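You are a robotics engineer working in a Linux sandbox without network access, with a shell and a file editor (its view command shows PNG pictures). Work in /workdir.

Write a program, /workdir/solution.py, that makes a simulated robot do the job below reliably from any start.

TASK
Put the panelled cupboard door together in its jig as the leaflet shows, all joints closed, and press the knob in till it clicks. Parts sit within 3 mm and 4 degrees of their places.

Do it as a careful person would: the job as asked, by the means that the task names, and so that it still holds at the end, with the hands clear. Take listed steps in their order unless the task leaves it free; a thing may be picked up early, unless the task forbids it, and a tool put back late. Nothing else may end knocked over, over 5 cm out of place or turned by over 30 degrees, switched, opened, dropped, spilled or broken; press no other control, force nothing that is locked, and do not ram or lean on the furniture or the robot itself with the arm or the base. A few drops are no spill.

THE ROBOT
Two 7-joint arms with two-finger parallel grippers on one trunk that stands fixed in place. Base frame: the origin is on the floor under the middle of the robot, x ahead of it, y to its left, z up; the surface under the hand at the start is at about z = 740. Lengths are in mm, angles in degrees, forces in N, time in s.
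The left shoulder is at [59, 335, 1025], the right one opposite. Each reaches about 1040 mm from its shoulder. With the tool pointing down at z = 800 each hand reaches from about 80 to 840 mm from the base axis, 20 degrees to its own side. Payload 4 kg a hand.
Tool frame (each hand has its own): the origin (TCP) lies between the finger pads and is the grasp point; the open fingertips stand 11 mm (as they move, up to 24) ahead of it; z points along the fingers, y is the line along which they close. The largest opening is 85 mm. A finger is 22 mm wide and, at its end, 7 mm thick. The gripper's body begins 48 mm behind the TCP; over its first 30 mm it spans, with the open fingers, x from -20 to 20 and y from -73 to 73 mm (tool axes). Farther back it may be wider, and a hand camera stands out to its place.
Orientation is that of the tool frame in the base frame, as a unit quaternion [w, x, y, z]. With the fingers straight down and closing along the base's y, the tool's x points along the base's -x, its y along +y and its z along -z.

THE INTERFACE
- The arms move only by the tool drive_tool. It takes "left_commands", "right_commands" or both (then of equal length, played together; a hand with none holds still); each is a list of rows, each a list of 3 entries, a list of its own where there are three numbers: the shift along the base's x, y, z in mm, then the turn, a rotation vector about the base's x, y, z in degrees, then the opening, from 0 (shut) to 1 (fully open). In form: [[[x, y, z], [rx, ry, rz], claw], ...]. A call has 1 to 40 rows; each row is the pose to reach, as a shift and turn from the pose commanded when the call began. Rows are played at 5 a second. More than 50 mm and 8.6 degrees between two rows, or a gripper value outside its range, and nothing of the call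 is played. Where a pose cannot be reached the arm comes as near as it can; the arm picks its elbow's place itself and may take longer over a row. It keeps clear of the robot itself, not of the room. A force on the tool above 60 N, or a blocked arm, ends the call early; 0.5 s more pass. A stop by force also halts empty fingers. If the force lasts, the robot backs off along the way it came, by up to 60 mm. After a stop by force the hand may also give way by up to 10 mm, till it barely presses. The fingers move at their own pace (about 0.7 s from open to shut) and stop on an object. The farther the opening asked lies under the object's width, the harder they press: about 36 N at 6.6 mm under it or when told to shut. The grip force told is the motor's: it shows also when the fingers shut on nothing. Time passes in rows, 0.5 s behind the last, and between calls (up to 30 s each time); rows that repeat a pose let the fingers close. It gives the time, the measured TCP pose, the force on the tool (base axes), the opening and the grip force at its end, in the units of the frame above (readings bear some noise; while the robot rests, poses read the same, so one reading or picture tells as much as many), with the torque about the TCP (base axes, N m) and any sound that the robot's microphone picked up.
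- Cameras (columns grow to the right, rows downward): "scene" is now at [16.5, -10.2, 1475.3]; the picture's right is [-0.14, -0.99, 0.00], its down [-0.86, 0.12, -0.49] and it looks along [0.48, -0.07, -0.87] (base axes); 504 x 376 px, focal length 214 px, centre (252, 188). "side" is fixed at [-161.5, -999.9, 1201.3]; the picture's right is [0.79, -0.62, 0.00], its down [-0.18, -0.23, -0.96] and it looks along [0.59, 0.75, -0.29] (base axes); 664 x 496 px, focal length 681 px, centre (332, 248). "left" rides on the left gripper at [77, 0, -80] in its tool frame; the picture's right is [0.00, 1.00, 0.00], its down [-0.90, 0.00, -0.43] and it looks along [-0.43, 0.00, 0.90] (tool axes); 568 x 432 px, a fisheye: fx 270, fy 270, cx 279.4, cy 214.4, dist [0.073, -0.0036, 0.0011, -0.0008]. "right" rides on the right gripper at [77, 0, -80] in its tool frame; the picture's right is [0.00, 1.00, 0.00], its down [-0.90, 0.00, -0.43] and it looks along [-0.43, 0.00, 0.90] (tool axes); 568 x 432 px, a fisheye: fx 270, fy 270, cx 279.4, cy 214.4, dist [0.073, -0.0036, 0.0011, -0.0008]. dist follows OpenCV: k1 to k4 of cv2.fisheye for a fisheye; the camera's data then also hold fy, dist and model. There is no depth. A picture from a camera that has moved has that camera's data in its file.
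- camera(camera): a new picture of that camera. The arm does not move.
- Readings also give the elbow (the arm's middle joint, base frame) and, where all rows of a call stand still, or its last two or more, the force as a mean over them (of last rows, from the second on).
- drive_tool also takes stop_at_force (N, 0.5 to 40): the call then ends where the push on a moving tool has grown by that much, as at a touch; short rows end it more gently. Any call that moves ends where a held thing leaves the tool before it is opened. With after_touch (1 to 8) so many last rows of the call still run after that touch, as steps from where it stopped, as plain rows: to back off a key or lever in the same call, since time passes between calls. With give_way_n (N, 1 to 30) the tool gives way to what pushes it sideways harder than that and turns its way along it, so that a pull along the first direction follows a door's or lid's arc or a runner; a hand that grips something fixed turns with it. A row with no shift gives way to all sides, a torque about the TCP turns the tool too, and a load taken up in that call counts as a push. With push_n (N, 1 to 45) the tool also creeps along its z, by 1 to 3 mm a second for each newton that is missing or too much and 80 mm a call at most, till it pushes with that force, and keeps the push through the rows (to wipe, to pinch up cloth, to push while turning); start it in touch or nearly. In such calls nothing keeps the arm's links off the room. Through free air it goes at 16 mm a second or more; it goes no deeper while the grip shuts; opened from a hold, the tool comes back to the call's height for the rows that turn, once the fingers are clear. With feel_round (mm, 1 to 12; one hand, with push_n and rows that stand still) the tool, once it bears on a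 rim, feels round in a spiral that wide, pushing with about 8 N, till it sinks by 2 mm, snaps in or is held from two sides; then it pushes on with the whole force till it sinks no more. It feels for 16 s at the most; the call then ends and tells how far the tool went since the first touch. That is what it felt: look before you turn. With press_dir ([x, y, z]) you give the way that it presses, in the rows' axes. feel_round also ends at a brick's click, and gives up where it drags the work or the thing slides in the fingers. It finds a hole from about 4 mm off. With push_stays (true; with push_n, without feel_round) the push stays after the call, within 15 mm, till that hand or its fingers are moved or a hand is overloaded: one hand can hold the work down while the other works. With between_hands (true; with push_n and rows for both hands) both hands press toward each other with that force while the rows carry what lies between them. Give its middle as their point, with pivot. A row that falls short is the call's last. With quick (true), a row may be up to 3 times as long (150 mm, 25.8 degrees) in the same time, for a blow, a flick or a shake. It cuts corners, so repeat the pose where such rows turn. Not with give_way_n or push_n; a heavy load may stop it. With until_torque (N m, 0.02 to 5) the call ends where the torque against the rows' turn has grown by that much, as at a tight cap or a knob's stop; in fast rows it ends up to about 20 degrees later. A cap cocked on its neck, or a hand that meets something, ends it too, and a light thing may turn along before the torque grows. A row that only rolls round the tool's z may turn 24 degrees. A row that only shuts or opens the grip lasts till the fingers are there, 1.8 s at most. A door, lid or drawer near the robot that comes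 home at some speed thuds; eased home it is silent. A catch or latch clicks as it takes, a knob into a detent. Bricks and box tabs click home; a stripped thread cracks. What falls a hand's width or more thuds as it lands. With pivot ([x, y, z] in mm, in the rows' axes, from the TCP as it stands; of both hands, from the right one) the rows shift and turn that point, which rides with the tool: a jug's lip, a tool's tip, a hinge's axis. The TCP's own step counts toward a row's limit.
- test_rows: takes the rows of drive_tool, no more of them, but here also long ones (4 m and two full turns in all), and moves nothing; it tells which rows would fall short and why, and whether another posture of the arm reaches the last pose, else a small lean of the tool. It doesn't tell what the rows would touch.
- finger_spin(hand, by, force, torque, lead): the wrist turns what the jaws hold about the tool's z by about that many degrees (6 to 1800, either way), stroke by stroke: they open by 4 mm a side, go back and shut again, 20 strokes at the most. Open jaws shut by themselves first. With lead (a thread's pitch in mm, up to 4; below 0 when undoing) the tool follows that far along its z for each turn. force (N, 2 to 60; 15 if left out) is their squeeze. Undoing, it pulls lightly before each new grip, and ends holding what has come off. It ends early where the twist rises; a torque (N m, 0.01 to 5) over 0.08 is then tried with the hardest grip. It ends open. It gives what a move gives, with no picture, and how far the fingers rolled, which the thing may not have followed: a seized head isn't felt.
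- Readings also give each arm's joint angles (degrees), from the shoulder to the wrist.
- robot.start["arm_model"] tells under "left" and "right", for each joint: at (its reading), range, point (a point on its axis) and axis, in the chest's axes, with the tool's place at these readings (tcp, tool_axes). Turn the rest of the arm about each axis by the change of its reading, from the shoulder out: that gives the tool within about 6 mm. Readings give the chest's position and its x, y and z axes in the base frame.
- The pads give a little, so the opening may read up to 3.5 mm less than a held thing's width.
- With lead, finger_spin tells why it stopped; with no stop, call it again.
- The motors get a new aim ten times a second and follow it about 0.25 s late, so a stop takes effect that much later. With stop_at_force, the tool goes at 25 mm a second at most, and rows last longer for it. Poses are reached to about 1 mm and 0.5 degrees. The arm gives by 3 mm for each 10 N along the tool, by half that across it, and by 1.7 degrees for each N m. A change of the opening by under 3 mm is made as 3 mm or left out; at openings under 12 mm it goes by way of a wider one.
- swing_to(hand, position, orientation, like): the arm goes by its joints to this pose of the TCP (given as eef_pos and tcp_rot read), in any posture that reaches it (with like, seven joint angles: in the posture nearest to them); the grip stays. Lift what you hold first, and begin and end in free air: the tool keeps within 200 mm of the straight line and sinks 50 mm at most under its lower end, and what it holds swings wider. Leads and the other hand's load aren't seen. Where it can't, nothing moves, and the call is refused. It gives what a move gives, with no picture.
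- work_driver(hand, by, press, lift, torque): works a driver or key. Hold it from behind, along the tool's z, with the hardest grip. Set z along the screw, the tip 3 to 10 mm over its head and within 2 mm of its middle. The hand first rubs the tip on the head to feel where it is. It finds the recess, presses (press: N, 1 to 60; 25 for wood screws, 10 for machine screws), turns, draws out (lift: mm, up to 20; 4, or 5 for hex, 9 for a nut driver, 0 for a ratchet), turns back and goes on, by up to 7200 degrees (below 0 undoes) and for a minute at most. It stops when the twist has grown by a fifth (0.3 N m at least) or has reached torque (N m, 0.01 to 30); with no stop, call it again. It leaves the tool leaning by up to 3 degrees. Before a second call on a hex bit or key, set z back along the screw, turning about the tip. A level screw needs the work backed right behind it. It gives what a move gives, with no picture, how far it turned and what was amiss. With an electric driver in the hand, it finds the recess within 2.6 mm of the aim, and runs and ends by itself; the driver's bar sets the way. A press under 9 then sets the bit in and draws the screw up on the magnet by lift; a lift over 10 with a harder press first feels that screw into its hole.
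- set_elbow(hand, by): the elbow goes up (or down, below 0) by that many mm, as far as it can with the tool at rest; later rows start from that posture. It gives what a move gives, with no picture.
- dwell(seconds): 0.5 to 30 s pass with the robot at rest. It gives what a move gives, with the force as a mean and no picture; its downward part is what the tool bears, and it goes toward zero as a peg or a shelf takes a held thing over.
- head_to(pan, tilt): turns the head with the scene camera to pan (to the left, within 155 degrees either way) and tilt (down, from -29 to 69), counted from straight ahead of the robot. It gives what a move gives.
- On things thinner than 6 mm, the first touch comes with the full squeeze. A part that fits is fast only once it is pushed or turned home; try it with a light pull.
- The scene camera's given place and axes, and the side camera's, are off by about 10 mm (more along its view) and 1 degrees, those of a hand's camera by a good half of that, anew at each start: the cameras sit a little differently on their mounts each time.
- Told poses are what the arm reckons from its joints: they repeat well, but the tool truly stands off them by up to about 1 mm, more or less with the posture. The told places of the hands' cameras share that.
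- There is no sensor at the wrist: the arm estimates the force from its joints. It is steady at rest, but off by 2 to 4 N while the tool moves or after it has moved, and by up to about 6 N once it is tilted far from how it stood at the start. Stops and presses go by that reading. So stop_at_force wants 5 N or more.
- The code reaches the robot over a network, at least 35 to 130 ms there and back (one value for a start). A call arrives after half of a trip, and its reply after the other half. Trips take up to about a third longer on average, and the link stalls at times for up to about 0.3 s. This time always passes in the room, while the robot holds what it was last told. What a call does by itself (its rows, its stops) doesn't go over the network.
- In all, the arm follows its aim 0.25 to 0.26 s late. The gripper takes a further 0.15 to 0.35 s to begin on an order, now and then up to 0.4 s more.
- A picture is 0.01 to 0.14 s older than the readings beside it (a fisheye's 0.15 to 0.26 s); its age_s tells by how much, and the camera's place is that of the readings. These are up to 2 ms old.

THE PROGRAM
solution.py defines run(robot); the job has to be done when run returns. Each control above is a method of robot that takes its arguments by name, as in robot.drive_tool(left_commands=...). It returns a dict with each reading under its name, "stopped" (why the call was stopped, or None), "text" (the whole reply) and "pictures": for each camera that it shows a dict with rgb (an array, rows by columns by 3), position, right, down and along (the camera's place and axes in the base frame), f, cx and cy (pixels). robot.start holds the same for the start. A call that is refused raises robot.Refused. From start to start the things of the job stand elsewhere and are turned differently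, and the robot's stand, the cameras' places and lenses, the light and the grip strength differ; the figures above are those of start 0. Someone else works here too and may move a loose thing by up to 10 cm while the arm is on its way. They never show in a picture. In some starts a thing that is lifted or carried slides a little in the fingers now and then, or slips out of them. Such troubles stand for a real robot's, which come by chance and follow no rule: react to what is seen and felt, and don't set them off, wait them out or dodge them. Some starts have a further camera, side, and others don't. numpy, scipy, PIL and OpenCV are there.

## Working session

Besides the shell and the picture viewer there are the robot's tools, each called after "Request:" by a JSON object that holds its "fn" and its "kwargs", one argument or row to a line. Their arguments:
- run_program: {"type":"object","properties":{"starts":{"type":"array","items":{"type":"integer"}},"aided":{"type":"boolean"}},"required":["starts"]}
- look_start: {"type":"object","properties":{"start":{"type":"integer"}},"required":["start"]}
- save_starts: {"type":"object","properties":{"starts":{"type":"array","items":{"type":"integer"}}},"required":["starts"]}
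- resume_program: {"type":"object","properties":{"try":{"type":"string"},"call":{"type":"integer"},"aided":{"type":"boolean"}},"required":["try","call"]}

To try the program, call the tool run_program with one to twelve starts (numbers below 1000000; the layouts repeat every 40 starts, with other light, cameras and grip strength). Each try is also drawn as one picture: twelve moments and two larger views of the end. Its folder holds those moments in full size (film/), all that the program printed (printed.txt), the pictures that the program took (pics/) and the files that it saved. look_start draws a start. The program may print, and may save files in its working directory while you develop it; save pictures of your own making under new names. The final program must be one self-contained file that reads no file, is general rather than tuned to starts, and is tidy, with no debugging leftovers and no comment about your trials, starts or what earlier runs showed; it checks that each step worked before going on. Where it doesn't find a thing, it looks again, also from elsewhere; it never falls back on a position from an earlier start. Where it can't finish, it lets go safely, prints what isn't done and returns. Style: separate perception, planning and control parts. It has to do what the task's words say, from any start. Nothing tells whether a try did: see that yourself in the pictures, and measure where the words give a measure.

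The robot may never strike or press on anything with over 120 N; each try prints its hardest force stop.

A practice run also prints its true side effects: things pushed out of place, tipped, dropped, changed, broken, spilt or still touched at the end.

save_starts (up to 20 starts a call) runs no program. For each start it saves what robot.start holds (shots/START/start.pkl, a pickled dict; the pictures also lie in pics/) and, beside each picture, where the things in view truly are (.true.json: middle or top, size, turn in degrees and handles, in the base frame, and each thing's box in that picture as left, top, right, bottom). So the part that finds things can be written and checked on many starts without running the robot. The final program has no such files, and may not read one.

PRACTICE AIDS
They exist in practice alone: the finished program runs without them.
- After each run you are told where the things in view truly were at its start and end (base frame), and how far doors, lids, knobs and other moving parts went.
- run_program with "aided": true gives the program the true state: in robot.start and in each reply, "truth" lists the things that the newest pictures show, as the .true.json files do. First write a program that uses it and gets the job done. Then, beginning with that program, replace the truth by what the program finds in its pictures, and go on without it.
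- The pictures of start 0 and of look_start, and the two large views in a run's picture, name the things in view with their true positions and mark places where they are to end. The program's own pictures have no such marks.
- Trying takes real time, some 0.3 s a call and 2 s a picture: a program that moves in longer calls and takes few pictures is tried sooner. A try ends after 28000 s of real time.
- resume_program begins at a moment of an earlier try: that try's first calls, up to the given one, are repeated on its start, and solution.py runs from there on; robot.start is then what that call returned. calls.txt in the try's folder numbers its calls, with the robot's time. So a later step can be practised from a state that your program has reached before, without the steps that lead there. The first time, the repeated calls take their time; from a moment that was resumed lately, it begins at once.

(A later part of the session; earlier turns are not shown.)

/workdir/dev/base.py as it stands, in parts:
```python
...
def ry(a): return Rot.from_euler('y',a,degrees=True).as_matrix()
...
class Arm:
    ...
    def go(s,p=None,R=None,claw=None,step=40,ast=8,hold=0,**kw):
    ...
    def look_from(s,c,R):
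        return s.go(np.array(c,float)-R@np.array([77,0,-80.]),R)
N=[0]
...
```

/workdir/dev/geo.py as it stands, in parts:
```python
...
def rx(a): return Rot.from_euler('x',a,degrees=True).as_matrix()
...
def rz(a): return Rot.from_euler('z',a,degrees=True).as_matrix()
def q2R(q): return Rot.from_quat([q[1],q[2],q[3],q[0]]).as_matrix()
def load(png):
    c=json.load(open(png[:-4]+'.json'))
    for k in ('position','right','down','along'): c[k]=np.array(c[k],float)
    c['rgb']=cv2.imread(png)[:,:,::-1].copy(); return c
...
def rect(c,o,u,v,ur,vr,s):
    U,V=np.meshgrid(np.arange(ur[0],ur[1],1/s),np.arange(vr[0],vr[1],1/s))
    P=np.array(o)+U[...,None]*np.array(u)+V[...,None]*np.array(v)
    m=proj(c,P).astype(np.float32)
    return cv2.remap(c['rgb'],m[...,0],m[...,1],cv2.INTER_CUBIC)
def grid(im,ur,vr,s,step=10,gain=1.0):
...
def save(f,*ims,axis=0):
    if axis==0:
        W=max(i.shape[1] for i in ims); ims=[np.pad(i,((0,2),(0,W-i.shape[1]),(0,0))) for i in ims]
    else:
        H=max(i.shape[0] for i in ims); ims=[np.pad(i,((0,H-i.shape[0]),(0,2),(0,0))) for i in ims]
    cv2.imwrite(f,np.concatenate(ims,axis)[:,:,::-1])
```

View /tmp/a.png

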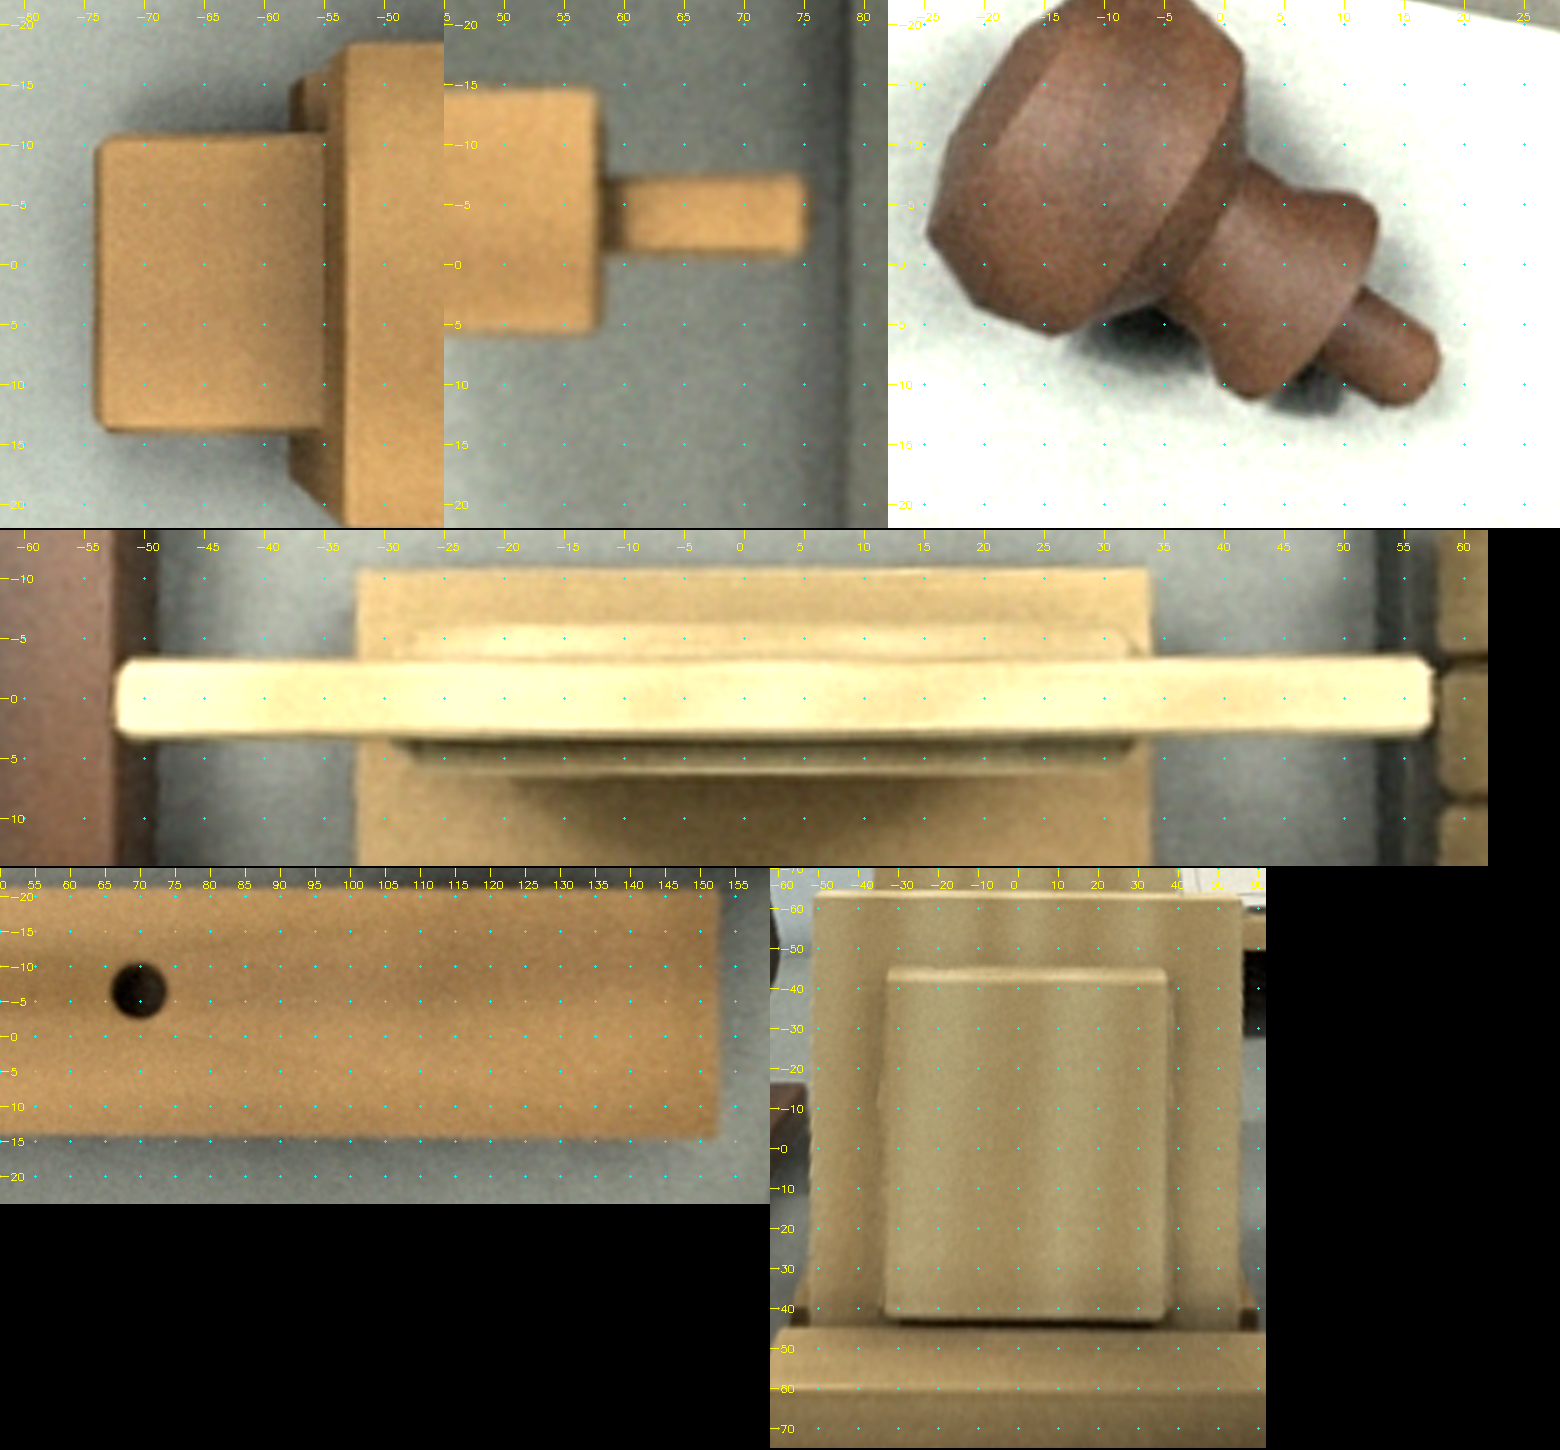

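```bash
cd /workdir; python3 - <<'E'
import cv2,numpy as np
ims=[]
for s in range(40):
    im=cv2.imread(f'shots/{s}/pics/000_scene.png')[70:270,90:450].copy()
    im=cv2.resize(im,(324,180)); cv2.putText(im,str(s),(3,14),0,0.5,(0,255,255)); ims.append(im)
cv2.imwrite('/tmp/a.png',np.concatenate([np.concatenate(ims[i*5:i*5+5],1) for i in range(8)],0))
E
cat dev/base.py > solution.py; cat >> solution.py <<'E'
def run(robot):
    def T(**k):
        try:
            r=robot.test_rows(**k); print({a:b for a,b in r.items()})
        except robot.Refused as e: print('REF',e)
    T(right_commands=[[[100,0,0],[0,0,0],1]])
    T(right_commands=[[[100,0,0],[0,0,0],1],[[400,0,-200],[0,0,0],1],[[0,0,0],[0,0,90],1]])
    T(right_commands=[[[0,0,0],[0,0,-90],1],[[0,0,0],[0,0,-180],1],[[0,0,0],[0,0,-270],1]])
    T(right_commands=[[[0,0,0],[0,0,-270],1]])
    T(right_commands=[[[0,460,-50],[0,0,0],1]])
    r=robot.dwell(seconds=0.5); print(r.keys())
    r=robot.drive_tool(right_commands=[[[0,0,0],[0,0,-20*k],1] for k in range(1,11)]); print(r['text'])
    r=robot.swing_to(hand='right',position=[450,-250,1000],orientation=[0,0,1,0]); print(r['text'])
E
```

```text
(no output)
```

View /tmp/a.png

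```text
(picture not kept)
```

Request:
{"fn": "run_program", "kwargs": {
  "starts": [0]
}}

```text
start 0: the program ran to its end; ended at 12 s after 8 calls; force stops 0; side effects: none; picture: runs/007_start0/film.png
truly, at the start (base frame, mm): plain oak stile middle [618.0, 327.0, 750.0], turned -4.0 degrees; drilled oak stile middle [503.0, 204.0, 750.0], turned -16.0 degrees; oak end rail middle [449.0, -24.0, 750.0], turned -102.0 degrees; oak end rail middle [471.0, -351.0, 750.0], turned 112.0 degrees; oak double grooved rail middle [466.0, -152.0, 750.0], turned -149.0 degrees; raised ash panel middle [613.0, -315.0, 808.0], turned -90.0 degrees; raised ash panel middle [683.0, -315.0, 808.0], turned -90.0 degrees; turned walnut knob middle [373.0, -135.0, 751.0], turned -102.0 degrees; yellow duster middle [573.0, -497.0, 765.0], its own corners [[450.0, -554.0, 761.0], [402.0, -488.0, 761.0], [698.0, -437.0, 774.0], [745.0, -509.0, 761.0]], 37% lying open; polished walnut board middle [573.0, -497.0, 750.0], turned -90.0 degrees
truly, at the end (base frame, mm): plain oak stile middle [618.0, 327.0, 750.0], turned -4.0 degrees; drilled oak stile middle [503.0, 204.0, 750.0], turned -16.0 degrees; oak end rail middle [449.0, -24.0, 750.0], turned -102.0 degrees; oak end rail middle [471.0, -351.0, 750.0], turned 112.0 degrees; oak double grooved rail middle [466.0, -152.0, 750.0], turned -149.0 degrees; raised ash panel middle [613.0, -315.0, 808.0], turned -90.0 degrees; raised ash panel middle [683.0, -315.0, 808.0], turned -90.0 degrees; turned walnut knob middle [373.0, -135.0, 751.0], turned -102.0 degrees; yellow duster middle [573.0, -497.0, 765.0], its own corners [[450.0, -554.0, 761.0], [402.0, -488.0, 761.0], [698.0, -437.0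, 774.0], [745.0, -509.0, 761.0]], 37% lying open; polished walnut board middle [573.0, -497.0, 750.0], turned -90.0 degrees
s': {}}
{'stopped': None, 'text': 'right hand would fall short: row 1 (row 1: the arm would meet the other arm; short by 85.0 mm and 0.0 degrees; no clear posture reaches the last pose from here; it does with the tool turned by [30.0, 0.0, 0.0] degrees about the base axes)', 'right hand would fall short': 'row 1 (row 1: the arm would meet the other arm; short by 85.0 mm and 0.0 degrees; no clear posture reaches the last pose from here; it does with the tool turned by [30.0, 0.0, 0.0] degrees about the base axes)', 'pictures': {}}
dict_keys(['stopped', 'text', 'clock', 'left_eef_pos', 'left_tcp_rot', 'left_contact_force', 'left_mean force', 'left_torque', 'left_finger_gap', 'left_finger_force', 'left_joint angles', 'left_elbow', 'right_eef_pos', 'right_tcp_rot', 'right_contact_force', 'right_mean force', 'right_torque', 'right_finger_gap', 'right_finger_force', 'right_joint angles', 'right_elbow', 'chest position', 'chest axes', 'head pan, tilt', 'pictures'])
clock: 4.7
left_eef_pos: [503.5, 205.3, 999.6]
left_tcp_rot: [0.0, -0.001, 1.0, 0.0]
left_contact_force: [0.2, -0.1, -0.1]
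left_torque: [0.17, 0.1, 0.08]
left_finger_gap: 85.1
left_finger_force: 0.1
left_joint angles: [-8.8, 27.7, -38.0, 85.3, 17.4, 73.0, 148.8]
left_elbow: [249.1, 366.1, 1399.1]
right_eef_pos: [478.3, -258.1, 1054.0]
right_tcp_rot: [-0.002, 0.985, -0.175, 0.001]
right_contact_force: [0.0, 0.4, -0.5]
right_torque: [0.15, 0.19, 0.39]
right_finger_gap: 85.1
right_finger_force: 0.1
right_joint angles: [56.9, 27.7, 74.4, 87.7, -26.9, 84.7, -2.0]
right_elbow: [178.2, -167.1, 1394.8]
right joints allow a turn about the tool's z of: [200.0, -200.0]
chest position: [-0.1, 0.2, 1024.9]
chest axes: [[1.0, 0.0, 0.0], [0.0, 1.0, 0.0], [0.0, 0.0, 1.0]]
head pan, tilt: [-8.0, 60.8]
clock: 12.1
left_eef_pos: [503.6, 205.3, 999.7]
left_tcp_rot: [0.001, -0.001, 1.0, 0.0]
left_contact_force: [0.3, 0.1, 0.5]
left_torque: [0.2, 0.46, 0.3]
left_finger_gap: 85.1
left_finger_force: 0.1
left_joint angles: [-8.8, 27.7, -38.0, 85.3, 17.4, 72.9, 148.9]
left_elbow: [249.1, 366.1, 1399.1]
right_eef_pos: [449.7, -250.3, 999.6]
right_tcp_rot: [-0.001, 0.001, 1.0, 0.001]
right_contact_force: [-0.7, -0.6, 0.8]
right_torque: [-0.06, -0.35, 0.2]
right_finger_gap: 85.1
right_finger_force: 0.2
right_joint angles: [137.5, -37.8, 94.4, 99.6, 38.3, 79.7, 129.9]
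right_elbow: [254.9, -491.8, 1361.0]
chest position: [-0.1, 0.2, 1024.9]
chest axes: [[1.0, 0.0, 0.0], [0.0, 1.0, 0.0], [0.0, 0.0, 1.0]]
head pan, tilt: [-8.0, 60.8]
```

```bash
cd /workdir; cat $(ls -d runs/*/ | tail -1)printed.txt | cut -c1-900 | grep -v -e '^left_' -e chest -e head
```

```text
{'stopped': None, 'text': 'every row is in reach', 'every row is in reach': '', 'pictures': {}}
{'stopped': None, 'text': 'right hand would fall short: row 2, 3 (row 2: joint 4 at its end (1 is at the shoulder); short by 143.0 mm and 0.0 degrees; another posture of the arm reaches the last pose)', 'right hand would fall short': 'row 2, 3 (row 2: joint 4 at its end (1 is at the shoulder); short by 143.0 mm and 0.0 degrees; another posture of the arm reaches the last pose)', 'pictures': {}}
{'stopped': None, 'text': 'every row is in reach', 'every row is in reach': '', 'pictures': {}}
{'stopped': None, 'text': 'every row is in reach', 'every row is in reach': '', 'pictures': {}}
{'stopped': None, 'text': 'right hand would fall short: row 1 (row 1: the arm would meet the other arm; short by 85.0 mm and 0.0 degrees; no clear posture reaches the last pose from here; it does with the tool turned by [30.0, 0.0, 0.0] degrees about the base axes)', 'right hand would fall short': 'row 1 (row 1: the arm would meet the other arm; short by 85.0 mm and 0.0 degrees; no clear posture reaches the last pose from here; it does with the tool turned by [30.0, 0.0, 0.0] degrees about the base axes)', 'pictures': {}}
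clock: 4.7
right_eef_pos: [478.3, -258.1, 1054.0]
right_tcp_rot: [-0.002, 0.985, -0.175, 0.001]
right_contact_force: [0.0, 0.4, -0.5]
right_torque: [0.15, 0.19, 0.39]
right_finger_gap: 85.1
right_finger_force: 0.1
right_joint angles: [56.9, 27.7, 74.4, 87.7, -26.9, 84.7, -2.0]
right_elbow: [178.2, -167.1, 1394.8]
right joints allow a turn about the tool's z of: [200.0, -200.0]
clock: 12.1
right_eef_pos: [449.7, -250.3, 999.6]
right_tcp_rot: [-0.001, 0.001, 1.0, 0.001]
right_contact_force: [-0.7, -0.6, 0.8]
right_torque: [-0.06, -0.35, 0.2]
right_finger_gap: 85.1
right_finger_force: 0.2
right_joint angles: [137.5, -37.8, 94.4, 99.6, 38.3, 79.7, 129.9]
right_elbow: [254.9, -491.8, 1361.0]
```

```bash
cd /workdir; cat > /tmp/k.py <<'E'
import sys,pickle; sys.path.insert(0,'dev')
from geo import *
d=pickle.load(open('shots/0/start.pkl','rb'))
class K:
    def __init__(s,m):
        s.at=np.array(m['at']); s.pt=np.array(m['point'])+[0,0,1024.9]; s.ax=np.array(m['axis']); s.ax/=np.linalg.norm(s.ax,axis=1)[:,None]
        s.tcp=np.array(m['tcp'])+[0,0,1024.9]; s.R=np.array(m['tool_axes']).T
    def fk(s,q):
        R=np.eye(3); t=np.zeros(3); P=[];A=[]
        for i in range(7):
            P.append(R@s.pt[i]+t); A.append(R@s.ax[i])
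            Ri=Rot.from_rotvec(s.ax[i]*np.radians(q[i]-s.at[i])).as_matrix()
            t=t+R@(s.pt[i]-Ri@s.pt[i]); R=R@Ri
        return R@s.tcp+t,R@s.R,np.array(P),np.array(A)
    def ik(s,q,p,R):
        q=np.array(q,float)
        for it in range(20):
            p0,R0,P,A=s.fk(q)
            e=np.r_[(p-p0)/1000,Rot.from_matrix(R@R0.T).as_rotvec()]
            if np.abs(e).max()<1e-4: break
            J=np.r_[np.cross(A,(p0-P)/1000).T,A.T]
            q+=np.degrees(J.T@np.linalg.solve(J@J.T+1e-5*np.eye(6),e))
        return q
k=K(d['arm_model']['right']); q=k.at; p,R,_,_=k.fk(q)
for a in range(0,201,5):
    q=k.ik(q,p,rz(-a)@R)
    if a%40==0: print(a,q.round(1))
print(k.fk([56.9, 27.7, 74.4, 87.7, -26.9, 84.7, -2.0])[0],k.fk([137.5, -37.8, 94.4, 99.6, 38.3, 79.7, 129.9])[0])
print(k.fk(np.zeros(7))[2].round(1), k.fk(np.zeros(7))[3].round(2),k.fk(np.zeros(7))[1].round(2))
k=K(d['arm_model']['left']);print(k.fk(np.zeros(7))[2].round(1), k.fk(np.zeros(7))[3].round(2),k.fk(np.zeros(7))[1].round(2))
k=K(d['arm_model']['right']); q=k.at
import glob
for f in sorted(glob.glob('runs/004_start0/snap*.pkl'))[5:]:
    r=pickle.load(open(f,'rb')); p0,R0,_,_=k.fk(q); p=np.array(r['right_eef_pos']); R=q2R(r['right_tcp_rot']); rv=Rot.from_matrix(R@R0.T).as_rotvec()
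    for t in np.linspace(0,1,15): q=k.ik(q,p0+(p-p0)*t,Rot.from_rotvec(rv*t).as_matrix()@R0)
    print(p,q.round(0),r['right_joint angles']); q=np.array(r['right_joint angles'])
E
python3 /tmp/k.py
```

```text
0 [-34.4  33.7 -75.5  84.4  32.5  86.6 139.5]
40 [-31.   28.2 -64.5  84.5  25.5  83.1 106.2]
80 [-26.2  24.2 -53.8  84.7  19.6  81.   71.7]
120 [-20.7  21.5 -43.9  84.8  15.   79.8  36.1]
160 [-15.2  19.6 -35.   84.9  11.4  79.   -0.4]
200 [ -9.9  18.3 -26.9  85.1   8.4  78.6 -37.6]
[ 478.48192498 -258.07829667 1054.17790987] [ 449.90701867 -250.58089891  999.58661961]
[[  60.  -330.   896.5]
 [  60.  -335.3 1024.9]
 [  59.9 -341.7 1235.3]
 [  59.9 -335.5 1445.7]
 [  59.9 -329.  1654.2]
 [  59.9 -328.8 1760. ]
 [  59.9 -328.6 1927.4]] [[ 0.  0.  1.]
 [-0.  1.  0.]
 [ 0. -0. -1.]
 [-0.  1. -0.]
 [ 0. -0. -1.]
 [ 0.  1. -0.]
 [ 0. -0. -1.]] [[-1. -0. -0.]
 [ 0. -1.  0.]
 [-0.  0.  1.]]
[[  60.   330.   896.5]
 [  60.   335.4 1024.9]
 [  60.   341.7 1235.2]
 [  60.   335.3 1445.6]
 [  60.   328.9 1654.1]
 [  60.   328.8 1760. ]
 [  60.   328.6 1927.4]] [[ 0.  0. -1.]
 [ 0.  1.  0.]
 [-0. -0.  1.]
 [-0.  1.  0.]
 [ 0. -0.  1.]
 [-0.  1.  0.]
 [ 0. -0.  1.]] [[-1.  0.  0.]
 [-0. -1. -0.]
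 [ 0. -0.  1.]]Traceback (most recent call last):
  File "/tmp/k.py", line 34, in <module>
    r=pickle.load(open(f,'rb')); p0,R0,_,_=k.fk(q); p=np.array(r['right_eef_pos']); R=q2R(r['right_tcp_rot']); rv=Rot.from_matrix(R@R0.T).as_rotvec()
                                                               ~^^^^^^^^^^^^^^^^^
KeyError: 'right_eef_pos'
```

```bash
cd /workdir; cat > /tmp/m.py <<'E'
import sys; sys.path.insert(0,'dev')
from geo import *
def G(f,o,u,v,ur,vr,s,st=10,g=1.5): return grid(rect(load('runs/'+f),o,u,v,ur,vr,s),ur,vr,s,st,g)
a=G('004_start0/pics/025_right.png',[573,-10,775],[0,-1,0],[-1,0,0],(-190,190),(-55,55),4)
b=G('004_start0/pics/037_right.png',[535,-10,740],[0,-1,0],[0,0,-1],(70,190),(-55,10),6,5)
c=G('004_start0/pics/027_right.png',[573,-10,775],[0,-1,0],[-1,0,0],(80,190),(-50,20),6,5)
w=rx(45)@np.array([0,0,1.]); t=rx(-45)@np.array([0,0,1.]); o=np.array([500,0,950])
d=G('005_start0/pics/011_right.png',o,[1,0,0],-t,(-130,80),(-220,30),2.6,20,1.8)
e=G('004_start0/pics/041_right.png',[648,-315,763],[0,-1,0],[-1,0,0],(-75,75),(-75,75),4,10)
def H(*ims):
    h=max(i.shape[0] for i in ims); return np.concatenate([np.pad(i,((0,h-i.shape[0]),(0,2),(0,0))) for i in ims],1)
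save('/tmp/a.png',a,H(b,c),H(d,e))
E
python3 /tmp/m.py
```

```text
(no output)
```

View /tmp/a.png

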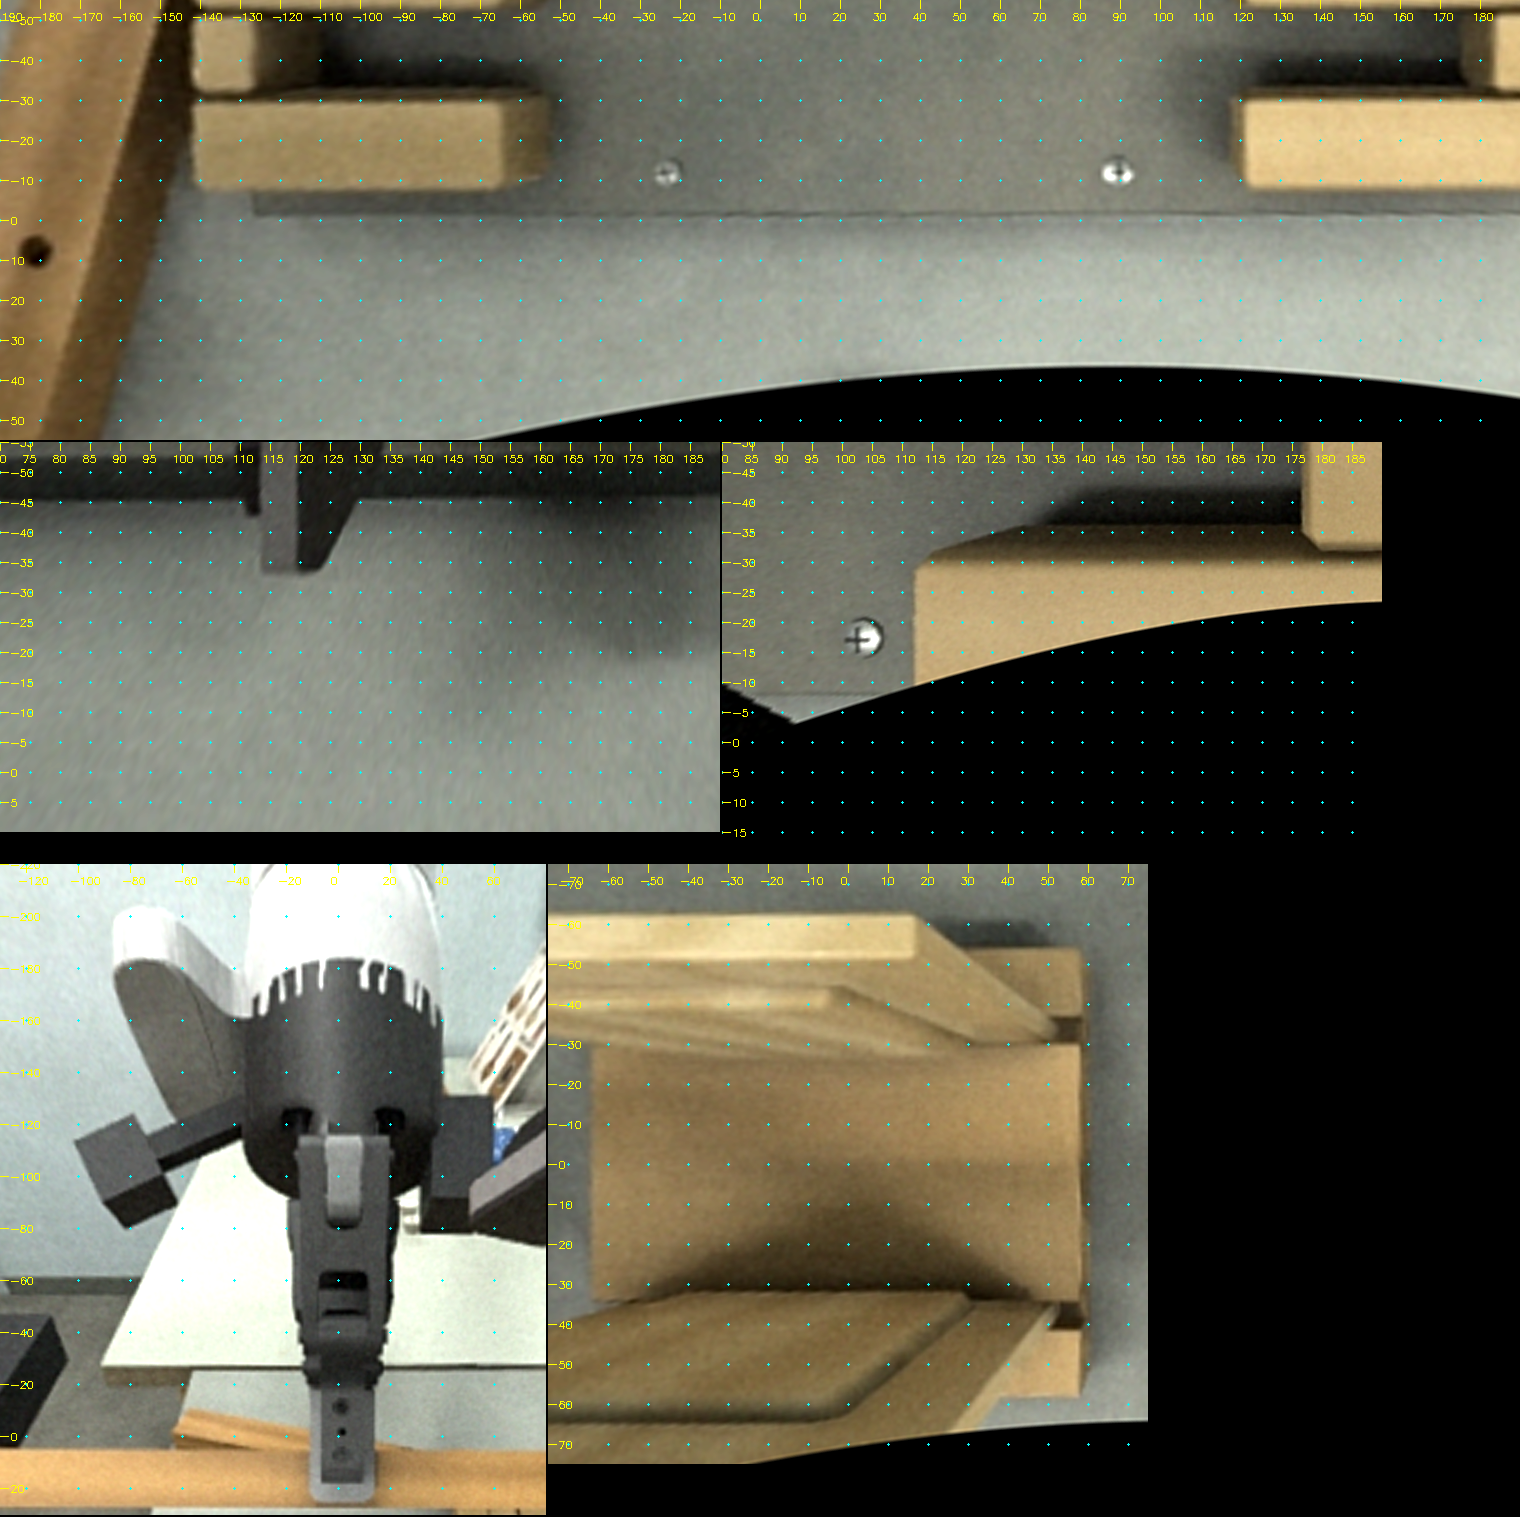

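```bash
mkdir -p /workdir/src; cd /workdir; cat > src/p1_geometry.py <<'E'
"""Assemble the panelled cupboard door in its jig and press the knob in.

Sections: geometry and models, perception, planning, control, the job.
Lengths are in mm, angles in degrees, forces in N.  Poses are 4 x 4 matrices.
"""
import itertools
from functools import lru_cache

import cv2
import numpy as np
from scipy import ndimage
from scipy.spatial import ConvexHull
from scipy.spatial.transform import Rotation

# =============================================================================
# Geometry and models
# =============================================================================

X, Y, Z = np.eye(3)


class Trouble(Exception):
    """A step did not work out."""


def unit(v):
    v = np.asarray(v, float)
    return v / (np.linalg.norm(v, axis=-1, keepdims=True) + 1e-12)


def pose(rotation, position=(0, 0, 0)):
    T = np.eye(4)
    T[:3, :3], T[:3, 3] = rotation, position
    return T


def frame(x, z, position=(0, 0, 0)):
    """The pose with this z axis whose x axis comes nearest to the given one."""
    z = unit(z)
    y = unit(np.cross(z, x))
    return pose(np.column_stack([np.cross(y, z), y, z]), position)


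def shift(vector):
    return pose(np.eye(3), vector)


def twist(six):
    return pose(Rotation.from_rotvec(np.array(six[3:], float), degrees=True).as_matrix(), six[:3])


def turn(axis, angle):
    return twist(np.r_[0, 0, 0, unit(axis) * angle])


def inv(T):
    return pose(T[:3, :3].T, -T[:3, :3].T @ T[:3, 3])


def apply(T, points):
    return np.asarray(points, float) @ T[:3, :3].T + T[:3, 3]


def about(point, T):
    """The rotation T carried out about a point."""
    return shift(point) @ T @ shift(-np.asarray(point))


def step_between(A, B):
    """Shift and rotation vector (base axes) that take pose A to pose B."""
    return B[:3, 3] - A[:3, 3], Rotation.from_matrix(B[:3, :3] @ A[:3, :3].T).as_rotvec(degrees=True)


def distance(A, B):
    """How far two poses are apart, as (mm, degrees)."""
    return tuple(float(np.linalg.norm(v)) for v in step_between(A, B))


def between(A, B, shares):
    """Poses along the straight way from A to B."""
    move, spin = step_between(A, B)
    shares = np.asarray(shares, float)[:, None]
    poses = np.tile(np.eye(4), (len(shares), 1, 1))
    poses[:, :3, :3] = Rotation.from_rotvec(shares * spin, degrees=True).as_matrix() @ A[:3, :3]
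    poses[:, :3, 3] = A[:3, 3] + shares * move
    return poses


def along_path(path, step, angle):
    """The poses of a path, at most so far apart, without its first."""
    pieces = []
    for A, B in zip(path, path[1:]):
        length, swing = distance(A, B)
        count = max(1, int(np.ceil(max(length / step, swing / angle))))
        pieces.append(between(A, B, np.arange(1, count + 1) / count))
    return np.concatenate(pieces)


class Solid:
    """A convex piece of a thing."""

    def __init__(self, vertices, material="wood"):
        self.vertices, self.material = np.asarray(vertices, float), material
        self.hull = ConvexHull(self.vertices)
        self.planes = np.unique(self.hull.equations.round(6), axis=0)

    def edges(self):
        """Each edge as its two ends and the normals of its two faces."""
        normals = self.hull.equations[:, :3]
        for i, (corners, neighbours) in enumerate(zip(self.hull.simplices, self.hull.neighbors)):
            for k, j in enumerate(neighbours):
                if j > i and normals[i] @ normals[j] < 0.9999:
                    yield (*self.vertices[np.delete(corners, k)], normals[i], normals[j])

    def holds(self, points):
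        return (points @ self.planes[:, :3].T + self.planes[:, 3]).max(1) < 0

    def hides(self, points, eye, margin=0.0):
        """Which of the points lie behind this solid as seen from the eye."""
        here = points @ self.planes[:, :3].T + self.planes[:, 3] - margin
        there = self.planes[:, :3] @ eye + self.planes[:, 3] - margin
        share = here / (here - there + 1e-9)
        enters = np.where(here > 0, np.where(there > 0, 2, share), 0).max(1)
        leaves = np.where((there > 0) & (here <= 0), share, 1).min(1)
        return enters < leaves


def block(xs, ys, zs, chamfer=0.0, material="wood"):
    corners = np.array(list(itertools.product(xs, ys, zs)), float)
    inward = np.sign(corners.mean(0) - corners) * chamfer
    return Solid(np.concatenate([corners + inward * (1 - axis) for axis in (X, Y, Z)]), material)


def turned(profile):
    """A solid of revolution about x, from (x, radius) pairs."""
    angles = np.radians(np.arange(0, 360, 15))
    return Solid([(x, r * np.cos(a), r * np.sin(a)) for x, r in profile for a in angles])


def span(half, middle=0.0):
    return middle - half, middle + half


class Shape:
    """Solids for seeing a thing, and boxes (low corner, high corner) for keeping clear of it."""

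    def __init__(self, solids, boxes=None, spacing=4.0, rings=(), has_edges=True):
        self.solids = solids
        if boxes is None:
            boxes = [(s.vertices.min(0), s.vertices.max(0)) for s in solids]
        self.boxes = np.array(boxes, float)
        self.radius = max(np.linalg.norm(s.vertices, axis=1).max() for s in solids)
        self.skin = np.concatenate([box_skin(low, high, 9.0) for low, high in self.boxes])
        if has_edges:
            rows = [self.sample(solid, spacing) for solid in solids] + list(rings)
            self.points, self.tangents, self.left, self.right = np.concatenate(rows).transpose(1, 0, 2)
            bend = (self.left * self.right).sum(1)
            self.creases = (bend < 0.3) | (bend > 0.99999)

    def sample(self, solid, spacing):
        """Points on the outer edges of a solid, with their tangents and face normals."""
        rows = []
        for a, b, left, right in solid.edges():
            length = np.linalg.norm(b - a)
            count = max(1, round(length / spacing)) if length > 1.5 else 0
            rows += [(a + (b - a) * (k + 0.5) / count, unit(b - a), left, right) for k in range(count)]
        rows = np.array(rows)
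        point, left, right = rows[:, 0], rows[:, 2], rows[:, 3]
        keep = np.ones(len(rows), bool)
        for other in self.solids:
            if other is not solid and other.material == solid.material:
                for probe in (unit(left - right), unit(right - left), left, right):
                    keep &= ~other.holds(point + 0.3 * probe - 0.02 * (left + right))
        return rows[keep]


def box_skin(low, high, spacing):
    """Points that cover the surface of a box."""
    axes = [np.linspace(a, b, int(np.ceil((b - a) / spacing)) + 1) for a, b in zip(low, high)]
    points = np.stack(np.meshgrid(*axes), -1).reshape(-1, 3)
    return points[(np.isclose(points, low) | np.isclose(points, high)).any(1)]


def ring(centre, radius, up):
    """Edge samples round the mouth of a hole that is bored along z."""
    angles = np.radians(np.arange(0, 360, 18))
    return np.array([(np.add(centre, radius * np.array([np.cos(a), np.sin(a), 0])),
                      (-np.sin(a), np.cos(a), 0), up, up) for a in angles], float)


class Body:
    """A thing of some shape at some pose."""

    def __init__(self, kind, T, shape=None):
        self.kind, self.T = kind, T
        self.shape = shape or SHAPES[kind]

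    @property
    def position(self):
        return self.T[:3, 3]

    def at(self, T):
        return Body(self.kind, T, self.shape)


# Stiles and rails have x along their length, y across it toward the groove, z through their
# thickness.  A panel has x across, y upward.  The knob has x from its head toward its pin.
WIDTH, THICKNESS = 36.0, 20.0
STILE_LENGTH, RAIL_LENGTH, RAIL_PITCH = 300.0, 110.0, 132.0
GROOVE_WIDTH, GROOVE_DEPTH = 7.2, 6.0
TENON_LENGTH, TENON_WIDTH, TENON_THICKNESS = 18.0, 24.0, 6.4
PANEL_WIDTH, PANEL_HEIGHT, PANEL_EDGE = 106.0, 121.0, 6.0
HOLE_PLACE, HOLE_RADIUS = np.array([68.0, 0.0, THICKNESS / 2]), 3.8
HEAD_RADIUS, COLLAR, PIN_TIP = 14.5, 20.0, 30.0
PLATE, CHEEK = 10.0, 30.0
RACK_FLOOR, RACK_TOP, RACK_PITCH = 8.0, 23.0, 70.0


def grooved_bar(length, grooves):
    xs, edge = span(length / 2), WIDTH / 2
    core = (-edge + GROOVE_DEPTH * (grooves > 1), edge - GROOVE_DEPTH * (grooves > 0))
    return [block(xs, span(edge), (GROOVE_WIDTH / 2, THICKNESS / 2)),
            block(xs, span(edge), (-THICKNESS / 2, -GROOVE_WIDTH / 2)),
            block(xs, core, span(GROOVE_WIDTH / 2))]


def stile_shape(grooves, drilled=False):
    half = np.array([STILE_LENGTH, WIDTH, THICKNESS]) / 2
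    return Shape(grooved_bar(STILE_LENGTH, grooves), [(-half, half)], 5.0,
                 [ring(HOLE_PLACE, HOLE_RADIUS, Z)] * drilled)


def rail_shape(grooves):
    half = np.array([RAIL_LENGTH, WIDTH, THICKNESS]) / 2
    tenons = np.array([half[0] + TENON_LENGTH, TENON_WIDTH / 2, TENON_THICKNESS / 2])
    ends = [block(xs, span(tenons[1]), span(tenons[2]), 0.7)
            for xs in ((half[0] - 1, tenons[0]), (-tenons[0], 1 - half[0]))]
    return Shape(grooved_bar(RAIL_LENGTH, grooves) + ends, [(-half, half), (-tenons, tenons)], 3.0)


def panel_shape():
    return Shape([block(span(PANEL_WIDTH / 2), span(PANEL_HEIGHT / 2), span(PANEL_EDGE / 2), 1.0),
                  block(span(35), span(42.5), span(7), 2.0)])


def knob_shape():
    return Shape([turned([(-12, 8), (-8, 13), (2, HEAD_RADIUS), (7, 7)]), turned([(6, 6.5), (12, 6.5)]),
                  turned([(12, 6.5), (17, 10), (COLLAR, 10)]),
                  turned([(COLLAR - 1, 3.5), (PIN_TIP - 1, 3.5), (PIN_TIP, 2.6)])], spacing=2.0)


def jig_shape():
    """The jig has its origin on the bench, under the middle of the door, and y along the door."""
    solids, zs = [block(span(42), span(174), (0, PLATE), 0.0, "steel")], (PLATE, PLATE + CHEEK)
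    for end in (-1, 1):
        solids.append(block(span(10.4), span(9, 159.5 * end), zs, 2.0))
        solids += [block(span(12.5, 23 * side), span(39.2, 129.3 * end), zs, 2.0) for side in (-1, 1)]
    return Shape(solids)


def rack_shape():
    slot = RACK_PITCH / 2
    parts = [span(56), span(slot - 3.6), (slot + 3.6, 56), (-56, -slot - 3.6)]
    heights = [(0, RACK_FLOOR)] + [(RACK_FLOOR, RACK_TOP)] * 3
    return Shape([block(xs, span(61), zs) for xs, zs in zip(parts, heights)])


def obstacle(kind, T, xs, ys, zs):
    return Body(kind, T, Shape([block(xs, ys, zs)], has_edges=False))


def make_shapes():
    return {"stile": stile_shape(0), "plain stile": stile_shape(1), "drilled stile": stile_shape(1, True),
            "rail": rail_shape(0), "end rail": rail_shape(1), "middle rail": rail_shape(2),
            "panel": panel_shape(), "knob": knob_shape(), "jig": jig_shape(), "rack": rack_shape()}


SHAPES = make_shapes()

FULL_GAP = 85.0
CAMERA = frame(Y, (-0.43, 0, 0.90), (77, 0, -80))
DOWN = frame(-X, -Z)


def fingertip(gap):
    """How far the fingertips stand ahead of the TCP: the linkage moves them out as it shuts."""
    return np.sqrt(57.5 ** 2 - (gap / 2 - 5.5) ** 2) - 33.0


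def finger_boxes(gap):
    tip, inner, boxes = fingertip(gap), gap / 2, []
    for half_x, (y0, y1), (z0, z1) in (
            (11, (inner, inner + 7.5), (tip - 7, tip)),
            (11, (inner, inner + 11), (tip - 20, tip - 7)),
            (11, (inner, inner + 14), (tip - 39, tip - 20)),
            (17, (inner, inner + 33), (tip - 60, tip - 39)),
            (20, (min(inner, 14), 58 + gap * 0.18), (-108, tip - 60))):
        boxes += [((-half_x, y0, z0), (half_x, y1, z1)), ((-half_x, -y1, z0), (half_x, -y0, z1))]
    return boxes


PALM_BOXES = [((-32, -38, -100), (32, 38, -70)), ((-38, -38, -200), (38, 38, -100)),
              ((-60, -22, -130), (-30, 22, -80)), ((30, -46, -195), (84, 46, -125))]
LENS_BOX = ((38, -22, -128), (102, 22, -76))


@lru_cache(maxsize=None)
def hand_shape(gap, own_view=False):
    """The gripper in its tool frame; a hand's own camera does not see its housing."""
    boxes = finger_boxes(gap) + PALM_BOXES[:3]
    if not own_view:
        boxes += [PALM_BOXES[3], LENS_BOX, ((-44, -44, -350), (44, 44, -200))]
    return Shape([block(*zip(low, high)) for low, high in boxes], has_edges=False)
E
cat > dev/survey0.py <<'E'
def run(robot):
    import json
    L=Arm(robot,'left'); Rr=Arm(robot,'right')
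    pan=[t['centre'] for t in robot.start['truth'] if 'panel' in t['name']]
    jx=round((min(p[0] for p in pan)-13)/50)*50+13; jy=pan[0][1]+275
    out=[]
    def shot(A,tag):
        rep=A.go(hold=1); pic=robot.camera(camera=A.n)
        out.append((tag,A.n,{k:v for k,v in rep.items() if k!='text'},pic['pictures'][A.n],pic.get('truth')))
        print(tag,A.n,A.p.round(),rep[A.n+'_eef_pos'],rep[A.n+'_joint angles'])
    Rr.go([420,-380,1050],DOWN)
    for A,s in ((L,1),(Rr,-1)):
        for c,t in (([380,370*s,1110],0),([620,330*s,1080],-5),([600,60*s,1060],-12),([370,90*s,1110],0)):
            A.look_from(c,ry(t)@DOWN); shot(A,'survey')
        J=np.array([jx,jy,770.])
        for yaw,tilt,d,a in ((0,-15,250,10),(-50,-25,240,15),(-100,-20,230,-15),(-160,25,250,20),(-70,-5,270,20)):
            R=rz(-yaw*s)@ry(tilt if yaw>-150 else tilt)@DOWN
            if yaw==-100: R=ry(-25)@rx(-15*s)@rz(-yaw*s)@DOWN
            if yaw==-50: R=rx(-35*s)@ry(-15)@rz(-yaw*s)@DOWN
            if yaw==-70: R=ry(-40)@rx(-10*s)@rz(-yaw*s)@DOWN
            v=R@np.array([-np.sin(np.radians(abs(a))),0,np.cos(np.radians(a))])
            A.look_from(J-v*d,R); shot(A,'calib')
        A.go([420,380*s,1050],DOWN)
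    pickle.dump((robot.start,out),open('views.pkl','wb'))
E
cat dev/base.py dev/survey0.py > solution.py; python3 -c "
import time;t=time.time();exec(open('src/p1_geometry.py').read());print(time.time()-t,{k:len(s.points) for k,s in SHAPES.items()})"
```

```text
0.517981767654419 {'stile': 280, 'plain stile': 404, 'drilled stile': 424, 'rail': 396, 'end rail': 474, 'middle rail': 552, 'panel': 768, 'knob': 816, 'jig': 1632, 'rack': 408}
```

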